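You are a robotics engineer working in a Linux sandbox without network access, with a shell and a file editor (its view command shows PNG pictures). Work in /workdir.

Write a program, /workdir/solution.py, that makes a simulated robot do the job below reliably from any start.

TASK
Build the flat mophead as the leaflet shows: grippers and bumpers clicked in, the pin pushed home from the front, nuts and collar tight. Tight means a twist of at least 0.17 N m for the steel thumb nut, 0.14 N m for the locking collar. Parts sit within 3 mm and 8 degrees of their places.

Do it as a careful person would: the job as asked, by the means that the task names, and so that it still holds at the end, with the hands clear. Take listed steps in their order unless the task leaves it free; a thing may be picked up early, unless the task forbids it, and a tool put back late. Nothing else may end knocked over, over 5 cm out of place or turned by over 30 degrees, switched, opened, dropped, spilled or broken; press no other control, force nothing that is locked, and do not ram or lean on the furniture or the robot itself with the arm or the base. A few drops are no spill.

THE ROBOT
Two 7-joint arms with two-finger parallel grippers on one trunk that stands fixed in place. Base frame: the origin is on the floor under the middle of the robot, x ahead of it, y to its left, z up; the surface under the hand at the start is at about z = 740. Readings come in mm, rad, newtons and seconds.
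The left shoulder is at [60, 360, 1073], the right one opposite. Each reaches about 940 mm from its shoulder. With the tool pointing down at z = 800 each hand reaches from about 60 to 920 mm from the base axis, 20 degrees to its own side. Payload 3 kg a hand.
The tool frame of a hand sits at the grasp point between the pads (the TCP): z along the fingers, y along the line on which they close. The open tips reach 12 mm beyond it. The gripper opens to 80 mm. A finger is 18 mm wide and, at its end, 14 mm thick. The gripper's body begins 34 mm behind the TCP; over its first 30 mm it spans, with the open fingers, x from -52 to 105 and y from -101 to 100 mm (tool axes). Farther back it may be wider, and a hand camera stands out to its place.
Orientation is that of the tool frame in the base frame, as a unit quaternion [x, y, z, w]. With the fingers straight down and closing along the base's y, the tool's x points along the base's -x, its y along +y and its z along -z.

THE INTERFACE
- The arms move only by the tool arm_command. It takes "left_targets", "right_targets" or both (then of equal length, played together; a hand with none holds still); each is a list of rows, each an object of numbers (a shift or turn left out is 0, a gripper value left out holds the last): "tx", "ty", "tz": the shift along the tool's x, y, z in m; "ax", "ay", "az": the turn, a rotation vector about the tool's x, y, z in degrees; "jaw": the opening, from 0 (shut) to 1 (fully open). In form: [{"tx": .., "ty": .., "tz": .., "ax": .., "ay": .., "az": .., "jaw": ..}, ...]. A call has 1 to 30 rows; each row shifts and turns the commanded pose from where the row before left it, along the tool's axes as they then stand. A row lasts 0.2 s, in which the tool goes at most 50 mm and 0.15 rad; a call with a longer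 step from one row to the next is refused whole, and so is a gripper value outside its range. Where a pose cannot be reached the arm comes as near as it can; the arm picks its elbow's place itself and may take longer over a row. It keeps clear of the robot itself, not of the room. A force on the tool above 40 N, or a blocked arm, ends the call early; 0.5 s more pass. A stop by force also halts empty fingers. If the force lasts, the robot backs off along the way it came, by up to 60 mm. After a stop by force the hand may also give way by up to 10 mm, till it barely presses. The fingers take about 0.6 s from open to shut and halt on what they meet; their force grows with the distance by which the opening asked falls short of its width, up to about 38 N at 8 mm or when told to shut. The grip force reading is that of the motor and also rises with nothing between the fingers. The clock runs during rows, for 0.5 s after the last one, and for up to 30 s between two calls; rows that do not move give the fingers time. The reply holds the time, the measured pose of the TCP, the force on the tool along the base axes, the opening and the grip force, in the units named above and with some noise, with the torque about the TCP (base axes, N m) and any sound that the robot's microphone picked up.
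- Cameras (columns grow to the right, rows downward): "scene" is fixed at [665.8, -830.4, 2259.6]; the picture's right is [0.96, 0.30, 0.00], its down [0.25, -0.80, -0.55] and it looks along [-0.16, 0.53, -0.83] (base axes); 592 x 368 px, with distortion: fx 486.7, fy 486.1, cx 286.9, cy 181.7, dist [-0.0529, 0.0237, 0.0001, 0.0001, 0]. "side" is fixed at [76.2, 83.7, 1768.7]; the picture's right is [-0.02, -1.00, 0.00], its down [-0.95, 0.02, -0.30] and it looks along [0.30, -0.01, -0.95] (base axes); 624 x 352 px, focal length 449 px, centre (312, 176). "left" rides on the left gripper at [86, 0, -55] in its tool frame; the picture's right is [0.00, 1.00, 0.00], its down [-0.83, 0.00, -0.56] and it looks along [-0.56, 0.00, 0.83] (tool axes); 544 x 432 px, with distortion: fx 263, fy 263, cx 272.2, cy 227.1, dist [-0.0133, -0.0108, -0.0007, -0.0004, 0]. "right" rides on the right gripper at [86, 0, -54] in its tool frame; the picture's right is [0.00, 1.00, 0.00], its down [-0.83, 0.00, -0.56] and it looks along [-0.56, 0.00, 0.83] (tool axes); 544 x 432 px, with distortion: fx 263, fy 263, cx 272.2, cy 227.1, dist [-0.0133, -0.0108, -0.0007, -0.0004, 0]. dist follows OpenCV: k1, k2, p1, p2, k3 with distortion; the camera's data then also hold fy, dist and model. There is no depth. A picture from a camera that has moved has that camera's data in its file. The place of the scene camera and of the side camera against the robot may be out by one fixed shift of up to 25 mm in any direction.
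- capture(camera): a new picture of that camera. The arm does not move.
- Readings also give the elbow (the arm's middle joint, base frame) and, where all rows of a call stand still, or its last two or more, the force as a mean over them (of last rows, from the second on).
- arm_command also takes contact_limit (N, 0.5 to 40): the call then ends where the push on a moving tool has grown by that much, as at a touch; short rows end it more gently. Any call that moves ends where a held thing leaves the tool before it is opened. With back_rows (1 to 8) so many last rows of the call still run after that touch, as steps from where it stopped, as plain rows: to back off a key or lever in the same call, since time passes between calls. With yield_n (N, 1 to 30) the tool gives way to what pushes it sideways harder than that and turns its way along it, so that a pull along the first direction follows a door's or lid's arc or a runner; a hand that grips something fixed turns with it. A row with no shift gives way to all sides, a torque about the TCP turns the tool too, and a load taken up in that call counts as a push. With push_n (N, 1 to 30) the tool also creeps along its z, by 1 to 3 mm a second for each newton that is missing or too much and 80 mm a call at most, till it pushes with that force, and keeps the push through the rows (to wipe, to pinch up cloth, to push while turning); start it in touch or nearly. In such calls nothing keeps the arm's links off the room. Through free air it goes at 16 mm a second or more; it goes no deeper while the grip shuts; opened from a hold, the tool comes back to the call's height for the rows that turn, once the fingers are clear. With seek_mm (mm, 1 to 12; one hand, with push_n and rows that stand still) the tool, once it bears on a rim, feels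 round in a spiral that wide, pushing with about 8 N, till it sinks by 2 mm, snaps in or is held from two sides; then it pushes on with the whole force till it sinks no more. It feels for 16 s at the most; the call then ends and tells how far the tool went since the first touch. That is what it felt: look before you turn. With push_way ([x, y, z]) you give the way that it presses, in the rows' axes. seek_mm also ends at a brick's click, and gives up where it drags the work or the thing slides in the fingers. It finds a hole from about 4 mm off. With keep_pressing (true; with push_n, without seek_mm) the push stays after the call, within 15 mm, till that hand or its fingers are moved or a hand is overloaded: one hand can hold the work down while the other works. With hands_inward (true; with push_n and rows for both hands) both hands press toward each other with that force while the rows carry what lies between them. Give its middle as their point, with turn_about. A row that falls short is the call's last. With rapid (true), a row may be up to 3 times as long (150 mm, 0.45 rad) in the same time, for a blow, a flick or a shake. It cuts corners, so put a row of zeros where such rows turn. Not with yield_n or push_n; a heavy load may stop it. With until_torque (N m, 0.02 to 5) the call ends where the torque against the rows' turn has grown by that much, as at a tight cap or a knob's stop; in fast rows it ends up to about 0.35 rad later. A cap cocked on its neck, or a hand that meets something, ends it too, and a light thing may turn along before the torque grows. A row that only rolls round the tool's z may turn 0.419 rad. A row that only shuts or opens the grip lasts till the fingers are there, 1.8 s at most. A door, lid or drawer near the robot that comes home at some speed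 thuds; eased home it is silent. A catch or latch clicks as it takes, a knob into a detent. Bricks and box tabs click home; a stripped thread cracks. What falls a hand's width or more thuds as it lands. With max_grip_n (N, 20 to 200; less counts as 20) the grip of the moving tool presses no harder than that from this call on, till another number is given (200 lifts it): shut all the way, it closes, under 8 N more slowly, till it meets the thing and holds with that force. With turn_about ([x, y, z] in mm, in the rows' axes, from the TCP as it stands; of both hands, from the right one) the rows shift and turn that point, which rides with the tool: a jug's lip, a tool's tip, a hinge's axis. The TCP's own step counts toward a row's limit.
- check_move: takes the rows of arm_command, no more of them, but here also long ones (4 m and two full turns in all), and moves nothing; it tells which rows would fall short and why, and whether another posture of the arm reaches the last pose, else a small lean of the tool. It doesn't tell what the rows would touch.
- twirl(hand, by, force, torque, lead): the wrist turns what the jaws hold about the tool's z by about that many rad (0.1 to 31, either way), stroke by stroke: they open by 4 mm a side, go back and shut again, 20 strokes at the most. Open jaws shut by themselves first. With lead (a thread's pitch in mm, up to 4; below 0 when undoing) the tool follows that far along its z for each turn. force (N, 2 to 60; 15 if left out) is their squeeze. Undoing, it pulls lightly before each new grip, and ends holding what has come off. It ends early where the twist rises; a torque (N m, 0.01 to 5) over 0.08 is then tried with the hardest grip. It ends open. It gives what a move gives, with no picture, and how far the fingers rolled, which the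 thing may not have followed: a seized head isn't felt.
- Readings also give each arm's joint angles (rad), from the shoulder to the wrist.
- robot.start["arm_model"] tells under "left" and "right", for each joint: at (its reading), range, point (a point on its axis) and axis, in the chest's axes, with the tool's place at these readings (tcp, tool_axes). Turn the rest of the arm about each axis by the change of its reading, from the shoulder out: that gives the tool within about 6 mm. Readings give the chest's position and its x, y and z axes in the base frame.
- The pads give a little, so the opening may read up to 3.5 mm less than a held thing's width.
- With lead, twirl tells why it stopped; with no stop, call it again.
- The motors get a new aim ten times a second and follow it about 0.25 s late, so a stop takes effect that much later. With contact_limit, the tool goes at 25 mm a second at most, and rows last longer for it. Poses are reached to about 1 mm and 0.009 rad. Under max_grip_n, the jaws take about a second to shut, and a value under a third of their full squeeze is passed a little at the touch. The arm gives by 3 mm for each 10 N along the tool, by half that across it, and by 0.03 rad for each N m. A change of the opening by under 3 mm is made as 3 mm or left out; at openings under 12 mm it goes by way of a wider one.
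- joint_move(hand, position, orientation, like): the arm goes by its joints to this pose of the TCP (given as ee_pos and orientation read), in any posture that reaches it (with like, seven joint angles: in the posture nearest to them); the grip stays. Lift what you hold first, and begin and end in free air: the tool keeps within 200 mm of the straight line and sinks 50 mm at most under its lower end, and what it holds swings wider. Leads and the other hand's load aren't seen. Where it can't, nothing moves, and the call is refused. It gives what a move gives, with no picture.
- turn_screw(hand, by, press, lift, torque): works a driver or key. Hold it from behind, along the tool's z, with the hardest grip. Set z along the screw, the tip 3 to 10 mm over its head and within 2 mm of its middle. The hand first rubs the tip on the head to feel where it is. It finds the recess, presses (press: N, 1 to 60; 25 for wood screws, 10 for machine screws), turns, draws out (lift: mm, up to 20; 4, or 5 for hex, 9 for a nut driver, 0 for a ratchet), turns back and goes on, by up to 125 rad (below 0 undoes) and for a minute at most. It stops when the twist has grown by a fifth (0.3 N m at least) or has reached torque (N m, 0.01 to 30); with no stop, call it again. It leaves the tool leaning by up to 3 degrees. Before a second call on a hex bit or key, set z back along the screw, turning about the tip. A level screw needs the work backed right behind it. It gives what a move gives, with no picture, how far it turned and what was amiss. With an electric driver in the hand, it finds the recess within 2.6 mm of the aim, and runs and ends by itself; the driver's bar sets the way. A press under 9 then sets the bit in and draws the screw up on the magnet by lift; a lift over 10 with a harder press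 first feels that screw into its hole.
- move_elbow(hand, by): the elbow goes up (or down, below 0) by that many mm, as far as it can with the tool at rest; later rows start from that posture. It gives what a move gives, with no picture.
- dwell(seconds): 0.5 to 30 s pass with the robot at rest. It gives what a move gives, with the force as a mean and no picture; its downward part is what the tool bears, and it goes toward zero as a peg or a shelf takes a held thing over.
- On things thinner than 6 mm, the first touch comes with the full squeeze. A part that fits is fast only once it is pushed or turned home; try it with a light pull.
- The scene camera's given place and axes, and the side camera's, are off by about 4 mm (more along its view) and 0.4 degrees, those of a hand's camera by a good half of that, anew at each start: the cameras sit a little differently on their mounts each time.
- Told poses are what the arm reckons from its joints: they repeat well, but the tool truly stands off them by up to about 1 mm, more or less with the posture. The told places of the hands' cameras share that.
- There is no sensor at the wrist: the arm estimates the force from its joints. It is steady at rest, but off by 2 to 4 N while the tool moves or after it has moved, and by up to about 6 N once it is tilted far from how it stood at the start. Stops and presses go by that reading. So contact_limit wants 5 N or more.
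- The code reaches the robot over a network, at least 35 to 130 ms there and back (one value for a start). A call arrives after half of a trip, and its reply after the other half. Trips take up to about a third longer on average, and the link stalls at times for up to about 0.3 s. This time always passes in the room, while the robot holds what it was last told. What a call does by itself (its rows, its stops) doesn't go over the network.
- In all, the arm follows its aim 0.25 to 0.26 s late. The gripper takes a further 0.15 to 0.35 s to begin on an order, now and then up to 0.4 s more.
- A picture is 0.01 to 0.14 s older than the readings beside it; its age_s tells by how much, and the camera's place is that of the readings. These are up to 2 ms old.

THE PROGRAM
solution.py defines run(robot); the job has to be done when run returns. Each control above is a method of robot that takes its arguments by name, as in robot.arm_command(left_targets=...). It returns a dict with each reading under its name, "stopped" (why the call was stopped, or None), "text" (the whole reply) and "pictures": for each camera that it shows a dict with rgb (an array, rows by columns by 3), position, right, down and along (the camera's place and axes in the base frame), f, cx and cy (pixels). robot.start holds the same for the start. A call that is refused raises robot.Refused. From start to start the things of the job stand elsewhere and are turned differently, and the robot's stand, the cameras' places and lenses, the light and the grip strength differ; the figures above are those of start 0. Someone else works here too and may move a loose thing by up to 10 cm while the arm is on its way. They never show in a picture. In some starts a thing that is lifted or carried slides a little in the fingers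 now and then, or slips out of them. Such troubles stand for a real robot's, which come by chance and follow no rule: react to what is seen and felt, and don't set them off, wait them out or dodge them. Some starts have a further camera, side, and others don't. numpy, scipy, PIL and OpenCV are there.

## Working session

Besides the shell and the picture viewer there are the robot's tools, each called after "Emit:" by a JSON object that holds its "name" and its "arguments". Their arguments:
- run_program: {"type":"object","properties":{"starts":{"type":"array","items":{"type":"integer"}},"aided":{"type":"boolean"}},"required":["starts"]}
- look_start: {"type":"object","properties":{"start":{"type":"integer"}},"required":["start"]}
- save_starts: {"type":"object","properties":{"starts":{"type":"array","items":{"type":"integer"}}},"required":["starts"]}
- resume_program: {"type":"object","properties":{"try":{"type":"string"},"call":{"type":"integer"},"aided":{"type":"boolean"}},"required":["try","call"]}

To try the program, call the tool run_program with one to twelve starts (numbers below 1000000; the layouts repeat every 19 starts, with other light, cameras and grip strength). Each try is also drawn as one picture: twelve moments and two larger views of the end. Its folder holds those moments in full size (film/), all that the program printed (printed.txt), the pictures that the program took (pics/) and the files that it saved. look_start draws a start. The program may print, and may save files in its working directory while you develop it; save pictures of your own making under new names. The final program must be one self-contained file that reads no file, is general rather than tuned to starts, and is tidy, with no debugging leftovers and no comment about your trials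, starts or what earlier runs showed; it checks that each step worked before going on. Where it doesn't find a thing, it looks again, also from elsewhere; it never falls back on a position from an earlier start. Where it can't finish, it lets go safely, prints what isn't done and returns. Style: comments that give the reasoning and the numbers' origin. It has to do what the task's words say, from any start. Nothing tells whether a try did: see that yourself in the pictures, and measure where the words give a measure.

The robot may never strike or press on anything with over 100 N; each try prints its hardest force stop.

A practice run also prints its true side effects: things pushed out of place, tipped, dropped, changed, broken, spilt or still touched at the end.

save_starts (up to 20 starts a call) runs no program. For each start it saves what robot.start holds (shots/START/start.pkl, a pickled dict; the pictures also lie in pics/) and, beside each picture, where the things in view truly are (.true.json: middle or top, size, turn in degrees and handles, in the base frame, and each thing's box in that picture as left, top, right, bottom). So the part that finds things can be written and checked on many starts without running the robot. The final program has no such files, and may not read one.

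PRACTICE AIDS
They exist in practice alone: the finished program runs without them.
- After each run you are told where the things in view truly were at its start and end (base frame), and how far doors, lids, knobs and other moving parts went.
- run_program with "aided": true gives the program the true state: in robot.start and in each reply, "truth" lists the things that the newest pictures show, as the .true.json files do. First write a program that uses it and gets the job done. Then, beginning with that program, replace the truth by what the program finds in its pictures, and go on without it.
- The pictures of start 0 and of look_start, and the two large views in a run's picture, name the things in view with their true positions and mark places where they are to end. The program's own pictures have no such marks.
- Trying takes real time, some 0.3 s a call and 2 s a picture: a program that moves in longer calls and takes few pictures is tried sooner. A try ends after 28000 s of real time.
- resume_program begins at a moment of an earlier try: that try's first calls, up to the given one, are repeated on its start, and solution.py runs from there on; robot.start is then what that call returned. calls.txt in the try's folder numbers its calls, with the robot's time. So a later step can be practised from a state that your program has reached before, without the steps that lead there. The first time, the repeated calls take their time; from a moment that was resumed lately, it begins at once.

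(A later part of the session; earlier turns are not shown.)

```bash
cd /workdir; cat src/a_geo.py
```

```text
import itertools

import cv2
import numpy as np
from scipy.spatial.transform import Rotation


# ---------------------------------------------------------------------------------------------
# Geometry. Lengths are in mm and angles in degrees, unless a name says otherwise.
# ---------------------------------------------------------------------------------------------

def rot(axis, degrees):
    return cv2.Rodrigues(np.eye(3)['xyz'.index(axis)] * np.radians(degrees))[0]


def turn_of(matrix):
    """The rotation vector of a matrix, in degrees."""
    return np.degrees(Rotation.from_matrix(matrix).as_rotvec())


def wrap(angle, period=360.0):
    return (angle + period / 2) % period - period / 2


def norm(vector):
    return float(np.linalg.norm(vector))


class Pose:
    """A rigid placement: outer = R @ inner + p."""

    def __init__(self, p=(0, 0, 0), R=None):
        self.p = np.array(p, float)
        self.R = np.eye(3) if R is None else np.array(R, float)

    def __matmul__(self, other):
        return Pose(self.R @ other.p + self.p, self.R @ other.R)

    def __call__(self, points):
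        return np.asarray(points, float) @ self.R.T + self.p

    def __repr__(self):
        return f'({self.p[0]:.1f}, {self.p[1]:.1f}, {self.p[2]:.1f}; yaw {self.yaw:.1f}, lean {self.lean:.1f})'

    @property
    def inv(self):
        return Pose(-self.R.T @ self.p, self.R.T)

    @property
    def yaw(self):
        """Taken from the y axis, which stays level when a tool tilts forward."""
        return float(np.degrees(np.arctan2(-self.R[0, 1], self.R[1, 1])))

    @property
    def lean(self):
        return float(np.degrees(np.arccos(min(1.0, abs(self.R[2, 2])))))

    def moved(self, shift):
        return Pose(self.p + shift, self.R)

    def raised(self, by):
        return self.moved((0, 0, by))

    def at_height(self, z):
        return Pose((*self.p[:2], z), self.R)

    def nudged(self, by):
        """Shifted by by[:3] and turned by by[3:], both in its own axes."""
        return self @ Pose(by[:3], cv2.Rodrigues(np.radians(by[3:6]))[0])

    def to(self, other):
        """The nudge that takes this pose to the other."""
        step = self.inv @ other
        return np.r_[step.p, turn_of(step.R)]


def level(x, y, z, yaw=0.0):
    return Pose((x, y, z), rot('z', yaw))


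def downward(p, yaw=0.0, tilt=0.0):
    """A tool pose with the fingers down, tilted away from the camera's side by tilt."""
    return Pose(p, rot('z', yaw) @ rot('y', 180 - tilt))


def spaced(lo, hi, step):
    count = max(1, int(round((hi - lo) / step)))
    return lo + (np.arange(count) + 0.5) * (hi - lo) / count


class Box:
    """A box along a part's axes. The tone names its colour; drawn tells if its edges are matched."""

    def __init__(self, x, y, z, tone='grey', drawn=True):
        self.lo, self.hi = np.sort(np.array([x, y, z], float), axis=1).T
        self.tone, self.drawn = tone, drawn

    def enter(self, eye, rays, grow=0.0):
        """How far along each ray the solid begins (inf for a miss)."""
        rays = np.where(np.abs(rays) < 1e-9, 1e-9, rays)
        a, b = (self.lo - grow - eye) / rays, (self.hi + grow - eye) / rays
        near, far = np.minimum(a, b).max(1), np.maximum(a, b).min(1)
        return np.where((near < far) & (far > 0), near, np.inf)

    def distance(self, points):
        out = np.maximum(self.lo - points, points - self.hi)
        return np.linalg.norm(np.maximum(out, 0), axis=1) + np.minimum(out.max(1), 0)

    @property
    def corners(self):
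        return mesh(*zip(self.lo, self.hi))

    def outline(self, eye, step):
        """Points along the edges, and the edges' directions there."""
        points, tangents = [], []
        for k in range(3):
            i, j = (k + 1) % 3, (k + 2) % 3
            along = spaced(self.lo[k], self.hi[k], step)
            for a, b in itertools.product((self.lo, self.hi), repeat=2):
                edge = np.empty((len(along), 3))
                edge[:, i], edge[:, j], edge[:, k] = a[i], b[j], along
                points.append(edge)
                tangents.append(np.tile(np.eye(3)[k], (len(along), 1)))
        return np.vstack(points), np.vstack(tangents)


class Round:
    """A cylinder along one of a part's axes; with a bore it is a tube."""

    def __init__(self, axis, at, radius, span, tone='grey', drawn=True, bore=0.0):
        self.k = 'xyz'.index(axis)
        self.across = [i for i in range(3) if i != self.k]
        self.at, self.radius, self.span = np.array(at, float), radius, np.sort(span)
        self.tone, self.drawn, self.bore = tone, drawn, bore

    def _within(self, eye, rays, radius):
        e, d = eye[self.across] - self.at, rays[:, self.across]
        a, b = (d * d).sum(1) + 1e-12, d @ e
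        root = np.sqrt(np.maximum(b * b - a * (e @ e - radius * radius), 0))
        return (-b - root) / a, (-b + root) / a

    def enter(self, eye, rays, grow=0.0):
        d = np.where(np.abs(rays[:, self.k]) < 1e-9, 1e-9, rays[:, self.k])
        a, b = (self.span[0] - grow - eye[self.k]) / d, (self.span[1] + grow - eye[self.k]) / d
        near, far = self._within(eye, rays, self.radius + grow)
        near, far = np.maximum(near, np.minimum(a, b)), np.minimum(far, np.maximum(a, b))
        if self.bore:
            first, last = self._within(eye, rays, self.bore - grow)
            near = np.where((first < near) & (near < last), last, near)
        return np.where((near < far) & (far > 0), near, np.inf)

    def _lift(self, across, along):
        points = np.empty((len(across), 3))
        points[:, self.across], points[:, self.k] = across, along
        return points

    def rims(self, step):
        points, tangents = [], []
        for radius in filter(None, (self.radius, self.bore)):
            angle = spaced(0, 2 * np.pi, min(step / radius, 0.5))
            ring = np.c_[np.cos(angle), np.sin(angle)]
            for end in self.span:
                points.append(self._lift(self.at + radius * ring, end))
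                tangents.append(self._lift(ring[:, ::-1] * [-1, 1], 0))
        return points, tangents

    def outline(self, eye, step):
        """The rims, and the two lines along which the eye's rays graze the side."""
        points, tangents = self.rims(step)
        e = eye[self.across] - self.at
        half = np.arccos(min(1.0, self.radius / (np.hypot(*e) + 1e-9)))
        along = spaced(*self.span, step)
        for angle in np.arctan2(e[1], e[0]) + np.array([-half, half]):
            graze = self.at + self.radius * np.array([np.cos(angle), np.sin(angle)])
            points.append(self._lift(np.tile(graze, (len(along), 1)), along))
            tangents.append(self._lift(np.zeros((len(along), 2)), 1))
        return np.vstack(points), np.vstack(tangents)


class Hole(Round):
    """A narrow bore, of which only the mouths are seen."""

    def __init__(self, axis, at, radius, span):
        super().__init__(axis, at, radius, span, 'hole')

    def enter(self, eye, rays, grow=0.0):
        return np.full(len(rays), np.inf)

    def outline(self, eye, step):
        return tuple(map(np.vstack, self.rims(step / 2)))


class Placed:
    """A solid of one part, as it sits on another."""

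    def __init__(self, solid, pose, drawn):
        self.solid, self.pose, self.back = solid, pose, pose.inv
        self.tone, self.drawn = solid.tone, solid.drawn and drawn

    def enter(self, eye, rays, grow=0.0):
        return self.solid.enter(self.back(eye), rays @ self.pose.R, grow)

    def outline(self, eye, step):
        points, tangents = self.solid.outline(self.back(eye), step)
        return self.pose(points), tangents @ self.pose.R.T


def first_hit(solids, eye, rays, grow=0.0):
    """How far along each ray the nearest solid lies, and which one that is."""
    depth = np.array([solid.enter(eye, rays, grow) for solid in solids])
    return depth.min(0), depth.argmin(0)


def mesh(*axes):
    return np.stack(np.meshgrid(*axes, indexing='ij'), -1).reshape(-1, len(axes))


def skin(shape, pose, step):
    """Points on a shape's edges and on the faces that show from above, with their tones."""
    eye = pose.inv(pose.p + (0, 1, 1e5))
    edges = [pose(solid.outline(eye, step)[0]) for solid in shape]
    which = np.concatenate([np.full(len(edge), k) for k, edge in enumerate(edges)])
    edges = np.vstack(edges)
    rays = pose.inv(mesh(*(spaced(lo, hi, step) for lo, hi in zip(edges.min(0)[:2], edges.max(0))), pose.p[2:])) - eye
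    depth, hit = first_hit(shape, eye, rays)
    met = np.isfinite(depth)
    tones = np.array([solid.tone for solid in shape])[np.r_[which, hit[met]]]
    return np.vstack([edges, pose(eye + rays[met] * depth[met, None])]), tones


# ---------------------------------------------------------------------------------------------
# The parts, as measured in close pictures. Each has its origin under its middle, as it stands
# on the table. The frame's x runs along it, and its y points to the back.
# ---------------------------------------------------------------------------------------------

SIDES = (1, -1)
ROUND = ('gripper', 'nut', 'collar')
CORNERS = tuple(itertools.product(SIDES, SIDES))
PLATE = 10.0                # the frame's thickness
BLOCK_TOP = 24.0            # the top of the blocks that carry the studs
STUD_X, STUD_TOP = 64.0, 51.0
RING_X, RING_Y, RING_TOP = 124.0, 24.0, 14.0
PEG_X, PEG_Y, PEG_TOP = 176.0, 26.0, 17.0
CLAMP_HOLE = 12.5           # from the clamp's middle
CHEEK, FORK_TOP, FORK_FLOOR, FORK_HOLE = 14.4, 44.8, 18.5, 34.0
SOCKET_TOP = 95.5
PIN_HEAD, PIN_SHAFT = 17.3, 32.2    # the pin's origin is on its axis, under the head; x to the tip

SHAPES = {
    'frame': [Box((-190, 190), (-45, 45), (0, PLATE), drawn=False)]
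    + [Box((s * 42.15, s * 77.85), (-9.85, 9.85), (PLATE, BLOCK_TOP - 0.1), 'black') for s in SIDES]
    + [Round('z', (s * STUD_X, 0), 3, (BLOCK_TOP - 0.1, STUD_TOP), drawn=False) for s in SIDES]
    + [Round('z', (s * RING_X, t * RING_Y), 14.4, (PLATE, RING_TOP), 'black', bore=10.65) for s, t in CORNERS]
    + [Box((s * 22.6, s * 37.85), (t * 5.6, t * 9.9), (PLATE, BLOCK_TOP - 0.1), 'black') for s, t in CORNERS]
    + [Round('z', (s * PEG_X, t * PEG_Y), 4, (PLATE, PEG_TOP), drawn=False) for s, t in CORNERS],
    'gripper': [Round('z', (0, 0), 14.3, (5.5, 14.2), 'blue'), Round('z', (0, 0), 10, (0, 5.5), 'blue', drawn=False)],
    'bumper': [Box((-13.85, 13.85), (-46.8, 46.8), (0.4, 14.9), 'yellow')],
    'fork': [Box((-21.65, 21.65), (-14.2, 14.2), (0.3, 17), 'green'), Round('x', (0, 8.9), 4.8, (-37.1, 37.1), 'green')]
    + [Box((-13.8, 13.8), (s * 7.5, s * CHEEK), (17, FORK_TOP - 0.2), 'green') for s in SIDES]
    + [Hole('y', (0, FORK_HOLE), 4.5, (s * 7.5, s * CHEEK)) for s in SIDES],
    'clamp': [Box((-26.3, 26.3), (-14.35, 14.35), (0, 16.8)), Hole('z', (CLAMP_HOLE, 0), 3.75, (6, 16.8))],
    'nut': [Round('z', (0, 0), 12, (3, 13.8)), Hole('z', (0, 0), 3, (3, 13.8))],
    'socket': [Box((-11.8, 11.8), (-6.85, 6.85), (0, 33.3), 'black'), Hole('y', (0, 15.4), 4.35, (-6.85, 6.85)),
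               Round('z', (0, 0), 15.7, (33.3, 77.8), 'black'), Round('z', (0, 0), 13.9, (77.8, 95), 'black')],
    'pin': [Round('x', (0, 0), 7.2, (-PIN_HEAD, 0), 'red'), Round('x', (0, 0), 3.95, (0, PIN_SHAFT - 0.5))],
    'collar': [Round('z', (0, 0), 19.65, (0.2, 21.7), 'red', bore=15.2)],
    # An A3 board that leans back by 27 degrees on a prop; its origin is under the middle of its foot.
    'leaflet': [Placed(Box((-210, 210), (0, 4), (0, 297)), Pose(R=rot('x', -27)), False),
                Box((-210, 210), (10, 193), (0, 5), drawn=False)],
}


def fingers(width):
    """The fingers at an opening, in tool axes: the pad with its holder, and the stem above."""
    return [Box(x, (s * (width / 2 + lo), s * (width / 2 + hi)), z)
            for s in SIDES for x, lo, hi, z in (((-9, 9), 0, 14.5, (-6, 10.5)), ((-10.5, 10.5), 9, 21, (-18, -4)),
                                                ((-10.5, 10.5), 12, 27, (-40, -18)))]


def hand(width):
    """Fingers, body, the box at its back and the camera with its strut, as they show in the pictures."""
    return fingers(width) + [Box((-21, 21), (-101, 101), (-50, -34)), Box((-32, 32), (-103, 103), (-110, -44)),
                             Box((-52, -31), (-18, 18), (-82, -36)), Box((72, 106), (-46, 46), (-88, -44)),
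                             Box((30, 75), (-20, 20), (-100, -66))]
```

```bash
cd /workdir; cat src/b_vis.py
```

```text
# ---------------------------------------------------------------------------------------------
# Seeing: a shape's edges are laid over a picture and moved until they lie on its edges.
# ---------------------------------------------------------------------------------------------

TONES = ('table', 'grey', 'black', 'blue', 'green', 'yellow', 'red', 'other')
HIDDEN = -1


class View:
    """One picture with its camera. fix is the camera's true pose in the axes of the told one,
    and tint the table's colour in this camera."""

    def __init__(self, picture, fix=None, tint=None):
        self.rgb = np.asarray(picture['rgb'])
        axes = np.array([picture['right'], picture['down'], picture['along']]).T
        self.told = Pose(picture['position'], Rotation.from_matrix(axes).as_matrix())
        self.camera = self.told if fix is None else self.told @ fix
        self.focal = np.array([picture['f'], picture.get('fy', picture['f'])], float)
        self.centre = np.array([picture['cx'], picture['cy']], float)
        self.dist = np.array(picture.get('dist', np.zeros(5)), float)
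        self.size = np.array(self.rgb.shape[1::-1])
        self.tint = tint
        self.tool = None
        self.hand = []
        self._maps = {}

    def project(self, points):
        local = self.camera.inv(points)
        x, y = np.moveaxis(local[..., :2] / np.maximum(local[..., 2:], 1e-3), -1, 0)
        k1, k2, p1, p2, k3 = self.dist
        r2 = np.minimum(x * x + y * y, 2.5)     # the lens model folds back outside the picture
        gain = 1 + r2 * (k1 + r2 * (k2 + r2 * k3))
        bent = [x * gain + 2 * p1 * x * y + p2 * (r2 + 2 * x * x), y * gain + 2 * p2 * x * y + p1 * (r2 + 2 * y * y)]
        return np.stack(bent, -1) * self.focal + self.centre

    def rays(self, pixels):
        flat = (np.asarray(pixels, float).reshape(-1, 1, 2) - self.centre) / self.focal
        flat = cv2.undistortPoints(flat, np.eye(3), self.dist).reshape(-1, 2)
        return np.c_[flat, np.ones(len(flat))] @ self.camera.R.T

    def at_height(self, pixels, z):
        rays = self.rays(pixels)
        return self.camera.p + rays * ((z - self.camera.p[2]) / np.minimum(rays[:, 2:], -1e-3))

    def shows(self, points, others=(), margin=1.0):
        """Which points lie in the picture, hidden neither by the fingers nor by the other things."""
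        pixels = self.project(points)
        seen = ((pixels > 4) & (pixels < self.size - 5)).all(-1)
        for solids, pose, grow in self.hand + [(solids, pose, margin) for solids, pose in others]:
            if seen.any():
                eye = pose.inv(self.camera.p)
                seen[seen] = first_hit(solids, eye, pose.inv(points[seen]) - eye, grow)[0] > 1
        return seen

    def map(self, name):
        """Lab colours; or blueness, greenness and brightness as logarithms; or each pixel's index in
        TONES; or a measure that rises into things of one tone whatever the light."""
        if name not in self._maps:
            if name == 'lab':
                lab = cv2.cvtColor(self.rgb.astype(np.float32) / 255, cv2.COLOR_RGB2Lab)
                self._maps[name] = cv2.GaussianBlur(lab, (0, 0), 0.6)
            elif name == 'log':
                r, g, b = cv2.split(np.log(cv2.GaussianBlur(self.rgb.astype(np.float32), (0, 0), 1.0) + 4))
                self._maps[name] = np.stack([b - r, g - r, (r + g + b) / 3], -1)
            elif name == 'tones':
                # The beige top varies by 0.03 in blueness, and metal is bluer by 0.1 to 0.3.
                # Shadows darken the top by 0.5, and black plastic is darker by 1 or more.
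                blue, green, light = np.moveaxis(self.map('log') - self.tint, -1, 0)
                tests = {'blue': (blue > 0.6) & (green < 0.6 * blue), 'green': (green > 0.2) & (green > 0.6 * blue),
                         'yellow': (blue < -0.6) & (green > 0.35 * blue), 'red': green < -0.35, 'black': light < -0.9,
                         'grey': blue > 0.085, 'table': blue > -0.15}
                self._maps[name] = np.select(list(tests.values()), [TONES.index(t) for t in tests], TONES.index('other'))
            else:
                r, g, b = cv2.split(cv2.GaussianBlur(self.rgb.astype(np.float32), (0, 0), 0.7))
                total = r + g + b + 20
                self._maps.update(black=-0.35 * np.log(total), blue=(b - r) / total, yellow=(g - b) / total,
                                  green=1.3 * (g - r) / total, red=(r - g) / total)
        return self._maps[name]

    def sample(self, name, pixels):
        at = np.asarray(pixels, np.float32)
        return cv2.remap(self.map(name), at[..., 0], at[..., 1], cv2.INTER_LINEAR, borderMode=cv2.BORDER_REPLICATE)


class Edges:
    """Points on edges of a shape, with their normals in a view. side is +1 where the tone lies
    along the normal, -1 where it lies against it and 0 where the contrast may go either way."""

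    def __init__(self, view, points, normals, tones, side):
        self.view, self.points, self.normals, self.tones, self.side = view, points, normals, tones, side

    @classmethod
    def of(cls, view, shape, pose, others=(), spacing=3.5):
        """The edges that the view should show, about spacing pixels apart."""
        eye = pose.inv(view.camera.p)
        drawn = [solid for solid in shape if solid.drawn]
        outlines = [solid.outline(eye, spacing * norm(eye) / view.focal[0]) for solid in drawn]
        points, tangents = (np.vstack(column) for column in zip(*outlines))
        tones = np.concatenate([[solid.tone] * len(line[0]) for solid, line in zip(drawn, outlines)])
        pixels = view.project(pose(points))
        along = view.project(pose(points + tangents * 0.5)) - pixels
        length = np.linalg.norm(along, axis=1)
        keep = view.shows(pose(points), others) & (first_hit(shape, eye, points - eye, -0.06)[0] > 1)
        keep &= length > 0.1 * view.focal[0] / np.linalg.norm(points - eye, axis=1)     # not seen end-on
        points, tones, pixels = points[keep], tones[keep], pixels[keep]
        normals = (along[keep] / length[keep, None])[:, ::-1] * [1, -1]
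        side = np.zeros(len(points))
        names = np.array([solid.tone for solid in shape])
        for sign in SIDES if len(points) else ():
            depth, which = first_hit(shape, eye, view.rays(pixels + sign * 0.7 * normals) @ pose.R)
            side += sign * (np.isfinite(depth) & (names[which] == tones))
        # Of coloured solids only the silhouette is sure to show; bare metal shows its creases too.
        either = np.isin(tones, ('grey', 'hole'))
        side[either] = 0
        keep = either | (side != 0)
        return cls(view, points[keep], normals[keep], tones[keep], side[keep])

    def strength(self, pose, offsets):
        """How much the picture looks like this edge, at offsets (half a pixel apart) along each normal."""
        wider = np.r_[offsets[0] - np.arange(4, 0, -1) / 2, offsets, offsets[-1] + np.arange(1, 5) / 2]
        grid = self.view.project(pose(self.points))[:, None] + wider[None, :, None] * self.normals[:, None]
        lab = self.view.sample('lab', grid)
        strength = np.linalg.norm(lab[:, 5:-3] - lab[:, 3:-5], axis=2)
        for tone in set(self.tones[self.side != 0]):
            rows = (self.tones == tone) & (self.side != 0)
            tint = self.view.sample(tone, grid[rows])
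            strength[rows] *= np.clip((tint[:, 8:] - tint[:, :-8]) * self.side[rows, None] / 0.08, 0, 1)
        return strength

    def match(self, pose, reach):
        """Finds the picture's edge within reach pixels of each point; a strong, near one wins."""
        offsets = np.arange(-reach, reach + 0.1, 0.5)
        strength = self.strength(pose, offsets)
        peaks = np.zeros_like(strength)
        inner = strength[:, 1:-1]
        peaks[:, 1:-1] = np.where((inner >= strength[:, :-2]) & (inner > strength[:, 2:]), inner, 0)
        best = (np.sqrt(peaks) * np.exp(-0.75 * (offsets / reach) ** 2)).argmax(1).clip(1, len(offsets) - 2)
        rows = np.arange(len(best))
        a, b, c = (strength[rows, best + k] for k in (-1, 0, 1))
        offset = offsets[best] + np.clip(0.25 * (a - c) / np.minimum(a - 2 * b + c, -1e-6), -0.25, 0.25)
        self.found = self.view.project(pose(self.points)) + offset[:, None] * self.normals
        self.weight = np.clip((peaks[rows, best] - 0.8) / 2.5, 0, 1)    # grain makes steps of under 1

    def misses(self, pose):
        return ((self.view.project(pose(self.points)) - self.found) * self.normals).sum(1)


class Fit:
    """A pose found in pictures. share is the part of the expected edge points that were met within a
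    pixel, count their number, and spread the pose's standard errors in its own axes."""

    def __init__(self, pose, share=0.0, count=0, spread=None, edges=()):
        self.pose, self.share, self.count, self.edges = pose, share, count, edges
        self.spread = np.full(6, np.inf) if spread is None else spread


def fit_edges(edges_at, pose, slack, reaches=(6, 4, 2.5, 2)):
    """Robust least squares on the pose. slack is how far it may be off, in its own six freedoms."""
    slack = np.array(slack, float) + 1e-4
    start, nudge = pose, np.zeros(6)
    for reach in reaches:
        edges = [e for e in edges_at(pose) if len(e.points)]
        if sum(len(e.points) for e in edges) < 8:
            return Fit(pose)
        for e in edges:
            e.match(pose, reach)

        def misses(by):
            return np.concatenate([e.misses(start.nudged(by)) for e in edges])

        base = misses(nudge)
        slope = np.stack([(misses(nudge + 0.01 * axis) - base) / 0.01 for axis in np.eye(6)], 1)
        trust = np.concatenate([e.weight for e in edges])
        step = np.zeros(6)
        for _ in range(8):
            # Neighbouring points err alike, so each counts as if it were good to 0.8 pixel only.
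            weight = trust / (1 + ((base + slope @ step) / (reach / 4)) ** 2) ** 1.5 / 0.8 ** 2
            normal = slope.T @ (slope * weight[:, None]) + np.diag(slack ** -2)
            step = -np.linalg.solve(normal, slope.T @ (weight * base) + nudge / slack ** 2)
        nudge = nudge + step
        pose = start.nudged(nudge)
    met = np.minimum(2 * trust, 1) * (np.abs(base + slope @ step) < 1)
    return Fit(pose, float(met.mean()), int(met.sum()), np.sqrt(np.diag(np.linalg.inv(normal))), edges)


def fit_shape(views, shape, pose, slack, others=(), reaches=(6, 4, 2.5, 2)):
    return fit_edges(lambda at: [Edges.of(view, shape, at, others) for view in views], pose, slack, reaches)


def camera_fix(view, width):
    """The camera's true place on its mount, from the two black pads, whose place in the tool is known.

    The told turn of the camera is good to 0.25 degrees, which matters little so near by.
    """
    points, inward = [], []
    for s in SIDES:
        y, z = s * (width / 2 + np.linspace(2, 7.5, 8)), np.linspace(-3, 8, 14)
        points += [np.c_[0 * y + 8.5, y, 0 * y + 10.15], np.c_[0 * y - 8.5, y, 0 * y - 5.15],
                   np.c_[0 * z + 8.5, 0 * z + s * (width / 2 + 9.5), z]]
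        inward += [[0, 0, -1]] * 8 + [[0, 0, 1]] * 8 + [[0, -s, 0]] * 14
    points, inward = np.vstack(points), np.array(inward, float)
    tangents = np.cross(inward, [1, 0, 0])

    def edges_at(pose):
        pixels = view.project(pose(points))
        normals = (view.project(pose(points + tangents)) - pixels)[:, ::-1] * [1, -1]
        normals /= np.linalg.norm(normals, axis=1)[:, None]
        side = np.sign(((view.project(pose(points + inward)) - pixels) * normals).sum(1))
        return [Edges(view, points, normals, np.array(['black'] * len(points)), side)]

    slack = (6, 6, 6, 0, 0, 0.3)
    starts = [view.tool.moved(view.camera.R @ shift) for shift in itertools.product((-2.5, 2.5), (-2.5, 2.5), (-4, 4))]
    best = max((fit_edges(edges_at, start, slack, (10, 6, 3, 2)) for start in starts), key=lambda fit: fit.share)
    best = fit_edges(edges_at, best.pose, slack, (2, 2))
    return view.told.inv @ view.tool @ best.pose.inv @ view.camera, best.share
```

```bash
cd /workdir; cat src/c_find.py; cat src/d_arm.py
```

```text
# ---------------------------------------------------------------------------------------------
# Finding: blobs of a part's tone tell where to try its shape, and its edges tell if it is there.
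# ---------------------------------------------------------------------------------------------

CELL = 2.5
XS, YS = np.arange(200, 1020, CELL), np.arange(-640, 680, CELL)     # all that the arms can reach


class Search:
    """The tones of some views, in which what is already accounted for is marked as hidden."""

    def __init__(self, views, table):
        self.views, self.table, self.known = views, table, []
        self.rays = [view.rays(mesh(*(np.arange(0, n, 2) for n in view.size))) for view in views]
        self.tones = [view.map('tones').astype(np.int8) for view in views]
        for k, view in enumerate(views):
            # Beyond 62 degrees from plumb, the least height throws a thing far out of place.
            flat = -self.rays[k][:, 2] < 0.47 * np.linalg.norm(self.rays[k], axis=1)
            self.tones[k][self._spread(k, flat) | self.silhouette(k, *view.hand[0][:2], 3)] = HIDDEN
            self.tones[k][[0, -1]] = self.tones[k][:, [0, -1]] = HIDDEN

    def _spread(self, k, marks):
        width, height = self.views[k].size
        return marks.reshape((width + 1) // 2, -1).T.repeat(2, 0).repeat(2, 1)[:height, :width]

    def silhouette(self, k, shape, pose, grow):
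        camera, rays = self.views[k].camera.p, self.rays[k]
        eye = pose.inv(camera)
        points = np.vstack([solid.outline(eye, 20)[0] for solid in shape])
        middle, radius = pose(points.mean(0)) - camera, np.linalg.norm(points - points.mean(0), axis=1).max() + grow + 10
        near = np.linalg.norm(np.cross(rays, middle), axis=1) < radius * np.linalg.norm(rays, axis=1)
        near[near] = np.isfinite(first_hit(shape, eye, rays[near] @ pose.R, grow)[0])
        return self._spread(k, near)

    def explain(self, shape, pose, grow=3.0, only=TONES):
        self.known.append((shape, pose))
        for k, tones in enumerate(self.tones):
            tones[self.silhouette(k, shape, pose, grow) & np.isin(tones, [TONES.index(t) for t in only])] = HIDDEN

    def at(self, k, pixels):
        column, row = np.moveaxis(np.clip(pixels + 0.5, 0, self.views[k].size - 1).astype(int), -1, 0)
        return self.tones[k][row, column]

    def plan(self, tones, height):
        """For each cell of a level grid: the share of the views that show one of the tones there."""
        points = mesh(XS, YS, [self.table + height])
        seen = np.array([self.at(k, view.project(points)) for k, view in enumerate(self.views)])
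        hits = np.isin(seen, [TONES.index(t) for t in tones]).sum(0)
        return (hits / np.maximum((seen != HIDDEN).sum(0), 1)).reshape(len(XS), -1).astype(np.float32)

    def table_edges(self):
        """The x of the table's front edge, the y of its right and left edge, and how much darker
        it is beyond these two. The edges are the strongest long steps of brightness."""
        points, light = mesh(XS, YS, [self.table]), []
        for k, view in enumerate(self.views):
            pixels = view.project(points).reshape(len(XS), -1, 2)
            light.append(np.ma.array(view.sample('log', pixels)[..., 2], mask=self.at(k, pixels) == HIDDEN))
        light = np.ma.stack(light)
        middle = light[:, (XS > 480) & (XS < 780)]
        ahead = np.ma.median(abs(light[:, 4:] - light[:, :-4]), 0)[:, np.abs(YS) < 350].filled(0)
        aside = np.ma.median(abs(middle[..., 4:] - middle[..., :-4]), 0).filled(0)
        front = XS[2:-2][(np.percentile(ahead, 25, axis=1) * (XS[2:-2] < 600)).argmax()]
        edges = {s: YS[2:-2][(np.percentile(aside, 25, axis=0) * (s * YS[2:-2] > 250)).argmax()] for s in SIDES}

        def brightness(y):
            return np.ma.median(middle[..., np.abs(YS - y) < 15])

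        return front, edges, {s: brightness(y - s * 30) - brightness(y + s * 45) for s, y in edges.items()}

    def blobs(self, tone, within, least):
        """The cells of each patch of a tone that has least mm2 or more, the largest first."""
        mask = cv2.morphologyEx(((self.plan([tone], 10) > 0.45) & within).astype(np.uint8), cv2.MORPH_OPEN, np.ones((2, 2)))
        count, names = cv2.connectedComponents(mask)
        blobs = [np.argwhere(names == n) * CELL + (XS[0], YS[0]) for n in range(1, count)]
        return sorted((blob for blob in blobs if len(blob) * CELL ** 2 >= least), key=len, reverse=True)

    def slide(self, points, tones, reach, step):
        """The level shift that lays most of the points on their tones, and the share that it does."""
        shifts = mesh(*[np.arange(-reach, reach + 0.1, step)] * 2, [0])
        middle, hits, seen = points.mean(0), 0, 0
        for k, view in enumerate(self.views):
            pixels = view.project(points)
            if (self.at(k, pixels) != HIDDEN).any():
                under = self.at(k, pixels + (view.project(middle + shifts) - view.project(middle))[:, None])
                # A hidden point speaks neither for a place nor against it.
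                hits, seen = hits + ((under == tones) + 0.3 * (under == HIDDEN)).sum(1), seen + len(points)
        score = hits / max(seen, 1) - 1e-4 * np.linalg.norm(shifts, axis=1)
        return shifts[score.argmax()], score.max()

    def likeness(self, shape, pose):
        """How the shape's silhouette and the patch of its tones overlap, from 0 to 1."""
        own = [TONES.index(solid.tone) for solid in shape if solid.tone in TONES]
        both = either = 0
        for k, tones in enumerate(self.tones):
            inside = self.silhouette(k, shape, pose, 0) & (tones != HIDDEN)
            if inside.any():
                toned = np.isin(tones, own) & self.silhouette(k, shape, pose, 6)
                both, either = both + (inside & toned).sum(), either + (inside | toned).sum()
        return both / max(either, 100)

    def near(self, spot, count=4):
        """The views that show a spot from the least distance."""
        views = [view for view in self.views if view.shows(np.array([spot]))[0]]
        return sorted(views, key=lambda view: norm(view.camera.p - spot))[:count]

    def identify(self, kind, blob, rests):
        """The best fit of a part in one of its resting poses on a blob, with its likeness."""
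        shape, spot = SHAPES[kind], (*blob.mean(0), self.table)
        reach = np.clip(np.ptp(blob, axis=0).max() / 2, 9, 36) // 3 * 3
        trials = []
        for rest, yaws in rests:
            points, tones = skin(shape, rest, 5)
            points, tones = points[tones != 'hole'], np.array([TONES.index(t) for t in tones[tones != 'hole']])
            thin = max(1, len(points) // 120)
            for yaw in yaws:
                place = level(*spot, yaw)
                shift, score = self.slide(place(points[::thin]), tones[::thin], reach, 3)
                trials.append((score, place.moved(shift), rest, points, tones))
        # Tones alone can't tell a shaft from the grey plate under it, so the edges rank the trials.
        views, best = self.near(np.add(spot, (0, 0, 10))) or self.views, max(trial[0] for trial in trials)
        trials = [trial for trial in trials if trial[0] > (0.5 if kind == 'pin' else 0.8) * best]
        trials.sort(key=lambda trial: -trial[0] / 2 - fit_shape(views[:2], shape, trial[1] @ trial[2], (3, 3, 1, 0, 0, 3), (), (3,)).share)
        fits = []
        for _, place, rest, points, tones in trials[:TRIALS[kind]]:
            pose = place.moved(self.slide(place(points), tones, 4.5, 1.5)[0]) @ rest
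            fits.append(fit_shape(views, shape, pose, slack_at_rest(kind, pose, 3, 10), self.known, (5, 3, 2, 2)))
        if not fits:
            return Fit(level(*spot)), 0.0
        best = max(fits, key=lambda fit: fit.share + 0.25 * bore_shows(views, kind, fit.pose))
        return best, self.likeness(shape, best.pose)

    def bar(self, taken, length, behind, yaws, closed):
        """The place of a long patch in the plan: length by behind, bare in front and at the ends,
        and bare at the back if it is closed. Its origin is in the middle of its front edge."""
        offsets = np.arange(-100, 101) * CELL
        trials = []
        for yaw in yaws:
            u, v, _ = level(0, 0, 0, yaw).inv(mesh(offsets, offsets, [0])).T.reshape(3, len(offsets), -1)
            along, deep = np.abs(u) < length / 2, (v > 0) & (v < behind)
            ends = (np.abs(u) < length / 2 + 20) & ~along & deep
            sides = along & ~deep & (v > -12) & (v < behind + 12 * closed)
            kernel = (along & deep) / (along & deep).sum() - 0.7 * sides / sides.sum() - 0.3 * ends / ends.sum()
            _, score, _, (j, i) = cv2.minMaxLoc(cv2.filter2D(taken, -1, kernel, borderType=cv2.BORDER_CONSTANT))
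            trials.append((score, level(XS[i], YS[j], self.table, yaw)))
        return max(trials, key=lambda trial: trial[0])


def rests_of(kind):
    """The ways in which a part lies, each with the turns about the vertical that tell it apart."""
    def every(step, period=360):
        return np.arange(0, period, step)

    if kind == 'pin':
        # On the table its tip dips by 6 degrees; on the pin rest, or half on it, it lies higher.
        return [(Pose((8, 0, z), rot('y', dip)), every(15)) for z, dip in ((7.2, 6), (11, 0), (8, -6), (11, 14))]
    rests = [(Pose(), {'gripper': [0], 'nut': [0], 'collar': [0], 'clamp': every(10)}.get(kind, every(10, 180)))]
    if kind == 'socket':
        rests += [(Pose((-48, 0, z), rot('y', lean) @ rot('z', roll)), every(15))
                  for z, lean in ((15.7, 90), (9, 76)) for roll in every(45, 180)]
    return rests


TRIALS = {'gripper': 1, 'nut': 1, 'collar': 1, 'bumper': 2, 'fork': 3, 'clamp': 6, 'socket': 6, 'pin': 6}


def upright(pose):
    return pose.R[2, 2] > np.cos(np.radians(20))


def slack_at_rest(kind, pose, shift, turn):
    """How far a fit may move a part that lies on the table, in the part's own freedoms."""
    if kind == 'pin':
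        return shift, shift, 1.5, 0, 4, turn
    if not upright(pose):
        return shift, shift, shift, turn, turn, 2 * turn
    return shift, shift, 1, 0, 0, turn * (kind not in ROUND)


def bore_shows(views, kind, pose):
    """Nuts and clamps are told from other grey things by a dark bore: 1 if it shows, 0 if not."""
    if kind not in ('nut', 'clamp'):
        return 1.0
    bore = SHAPES[kind][-1]
    angles = spaced(0, 2 * np.pi, 0.6)
    ring = np.c_[np.cos(angles), np.sin(angles), 0 * angles]
    darker = []
    for view in views:
        inner, outer = (view.sample('log', view.project(pose((*bore.at, bore.span[1]) + radius * ring))[None])[0, :, 2]
                        for radius in (1.0, bore.radius + 3.5))
        darker.append(np.median(outer) - inner.mean())
    return float(np.clip(np.median(darker) / 0.4, 0, 1))


# ---------------------------------------------------------------------------------------------
# Moving
# ---------------------------------------------------------------------------------------------

class Trouble(Exception):
    """A step did not go as it should; it may be tried again."""


class Link:
    """The robot, with its latest readings."""

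    def __init__(self, robot):
        self.robot, self.readings = robot, robot.start

    def call(self, control, **arguments):
        try:
            reply = getattr(self.robot, control)(**arguments)
        except self.robot.Refused as refusal:
            raise Trouble(f'{control} was refused: {refusal}') from None
        if 'left_ee_pos' in reply:
            self.readings = reply
        return reply


def as_row(step):
    return dict(zip(('tx', 'ty', 'tz', 'ax', 'ay', 'az'), map(float, np.r_[step[:3] / 1000, step[3:]])))


STILL = {'tx': 0.0}


class Arm:
    def __init__(self, link, name):
        self.link, self.name = link, name
        self.side = 1 if name == 'left' else -1
        start = link.robot.start
        model = start['arm_model'][name]
        chest = Pose(start['chest position'], np.array(start['chest axes']).T)
        self.zero, self.limits = np.array(model['at']), np.array(model['range'])
        self.pivots, self.axes = chest(model['point']), np.array(model['axis']) @ chest.R.T
        self.tool_at_zero = chest @ Pose(model['tcp'], Rotation.from_matrix(np.array(model['tool_axes']).T).as_matrix())
        self.fix, self.tint, self.mounts = Pose(), None, []
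        self.load = None

    def read(self, what):
        return self.link.readings[f'{self.name}_{what}']

    @property
    def pose(self):
        return Pose(self.read('ee_pos'), Rotation.from_quat(self.read('orientation')).as_matrix())

    @property
    def joints(self):
        return np.array(self.read('joint angles'), float)

    @property
    def width(self):
        return float(self.read('grip_width'))

    @property
    def force(self):
        return np.array(self.read('ft_force'), float)

    def forward(self, joints):
        """The tool's pose at these joint angles (rad), and a point on each joint's axis, and the axes."""
        chain, pivots, axes = Pose(), [], []
        for pivot, axis, angle in zip(self.pivots, self.axes, joints - self.zero):
            pivots.append(chain(pivot))
            axes.append(chain.R @ axis)
            turn = cv2.Rodrigues(axis * angle)[0]
            chain = chain @ Pose(pivot - turn @ pivot, turn)
        return chain @ self.tool_at_zero, np.array(pivots), np.array(axes)

    def solve(self, pose, near=None, flipped=False):
        """Joint angles that reach the pose well within their ranges, or None.

        Unless a posture is given to stay near, the third joint is held at 0. The elbow then stands
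        straight over the line from shoulder to wrist, farthest from walls, table and other arm.
        flipped asks for the posture in which the forearm is rolled over.
        """
        if near is None:
            out = pose.p - 200 * pose.R[:, 2] - self.pivots[0]
            bearing = np.arctan2(out[1], out[0])
            middle = self.limits[6].mean()
            roll = wrap(self.side * (np.radians(pose.yaw) - bearing) - middle, 2 * np.pi) + middle
            near = [-self.side * bearing, 0.4, 0] + ([2.2, -1.9, 0.6, -0.5] if flipped else [2.0, 0, 0.8, roll])
        joints, free = np.array(near, float), [0, 1, 3, 4, 5, 6]
        for _ in range(20):
            tool, pivots, axes = self.forward(joints)
            error = np.r_[pose.p - tool.p, cv2.Rodrigues(pose.R @ tool.R.T)[0].ravel()]
            if norm(error[:3]) < 0.2 and norm(error[3:]) < 0.002:
                return joints if self.leeway(joints) > 0 else None
            jacobian = np.vstack([np.cross(axes, tool.p - pivots).T, axes.T])
            step = np.linalg.lstsq(jacobian[:, free], error, rcond=1e-7)[0]
            joints[free] += step * min(1.0, 0.5 / np.abs(step).max())
        return None

    def leeway(self, joints):
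        """The least room that a joint has (rad). Under 0.7 rad the elbow is all but straight."""
        return min((joints - self.limits[:, 0]).min() - 0.04, (self.limits[:, 1] - joints).min() - 0.04, joints[3] - 0.7)

    def rows(self, rows, **options):
        for first in range(0, len(rows), 30):
            reply = self.link.call('arm_command', **{f'{self.name}_targets': rows[first:first + 30]}, **options)
            if reply['stopped']:
                break
        return reply

    def line(self, *goals, stride=40.0, rest=0, jaw=None, **options):
        """Goes straight through the goals, stride mm a row at most, and then rests for some rows."""
        rows, here = [], self.pose
        for goal in goals:
            whole = here.to(goal)
            count = int(max(1, np.ceil(norm(whole[:3]) / stride), np.ceil(norm(whole[3:]) / 7)))
            way = [here.nudged(whole * k / count) for k in range(count + 1)]
            rows += [as_row(a.to(b)) for a, b in zip(way, way[1:])]
            here = goal
        if jaw is not None:
            rows[0]['jaw'] = jaw / 80
        return self.rows(rows + [STILL] * rest, **options)

    def posture(self, pose, joints):
        return self.link.call('joint_move', hand=self.name, position=pose.p.tolist(),
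                              orientation=Rotation.from_matrix(pose.R).as_quat().tolist(), like=joints.tolist())

    def jaw(self, width, **options):
        return self.rows([{'jaw': float(np.clip(width / 80, 0, 1))}], **options)

    def view_of(self, picture):
        view = View(picture, self.fix, self.tint)
        # The camera's pose is told in finer steps than the tool's, so the tool is placed from it.
        self.mounts.append(view.told.inv @ self.pose)
        mount = Pose(np.median([m.p for m in self.mounts], axis=0), Rotation.from_matrix([m.R for m in self.mounts]).mean().as_matrix())
        view.tool = view.told @ mount
        view.hand = [(fingers(self.width), view.tool, 1.5)]
        return view

    def look(self):
        return self.view_of(self.link.call('capture', camera=self.name)['pictures'][self.name])
```

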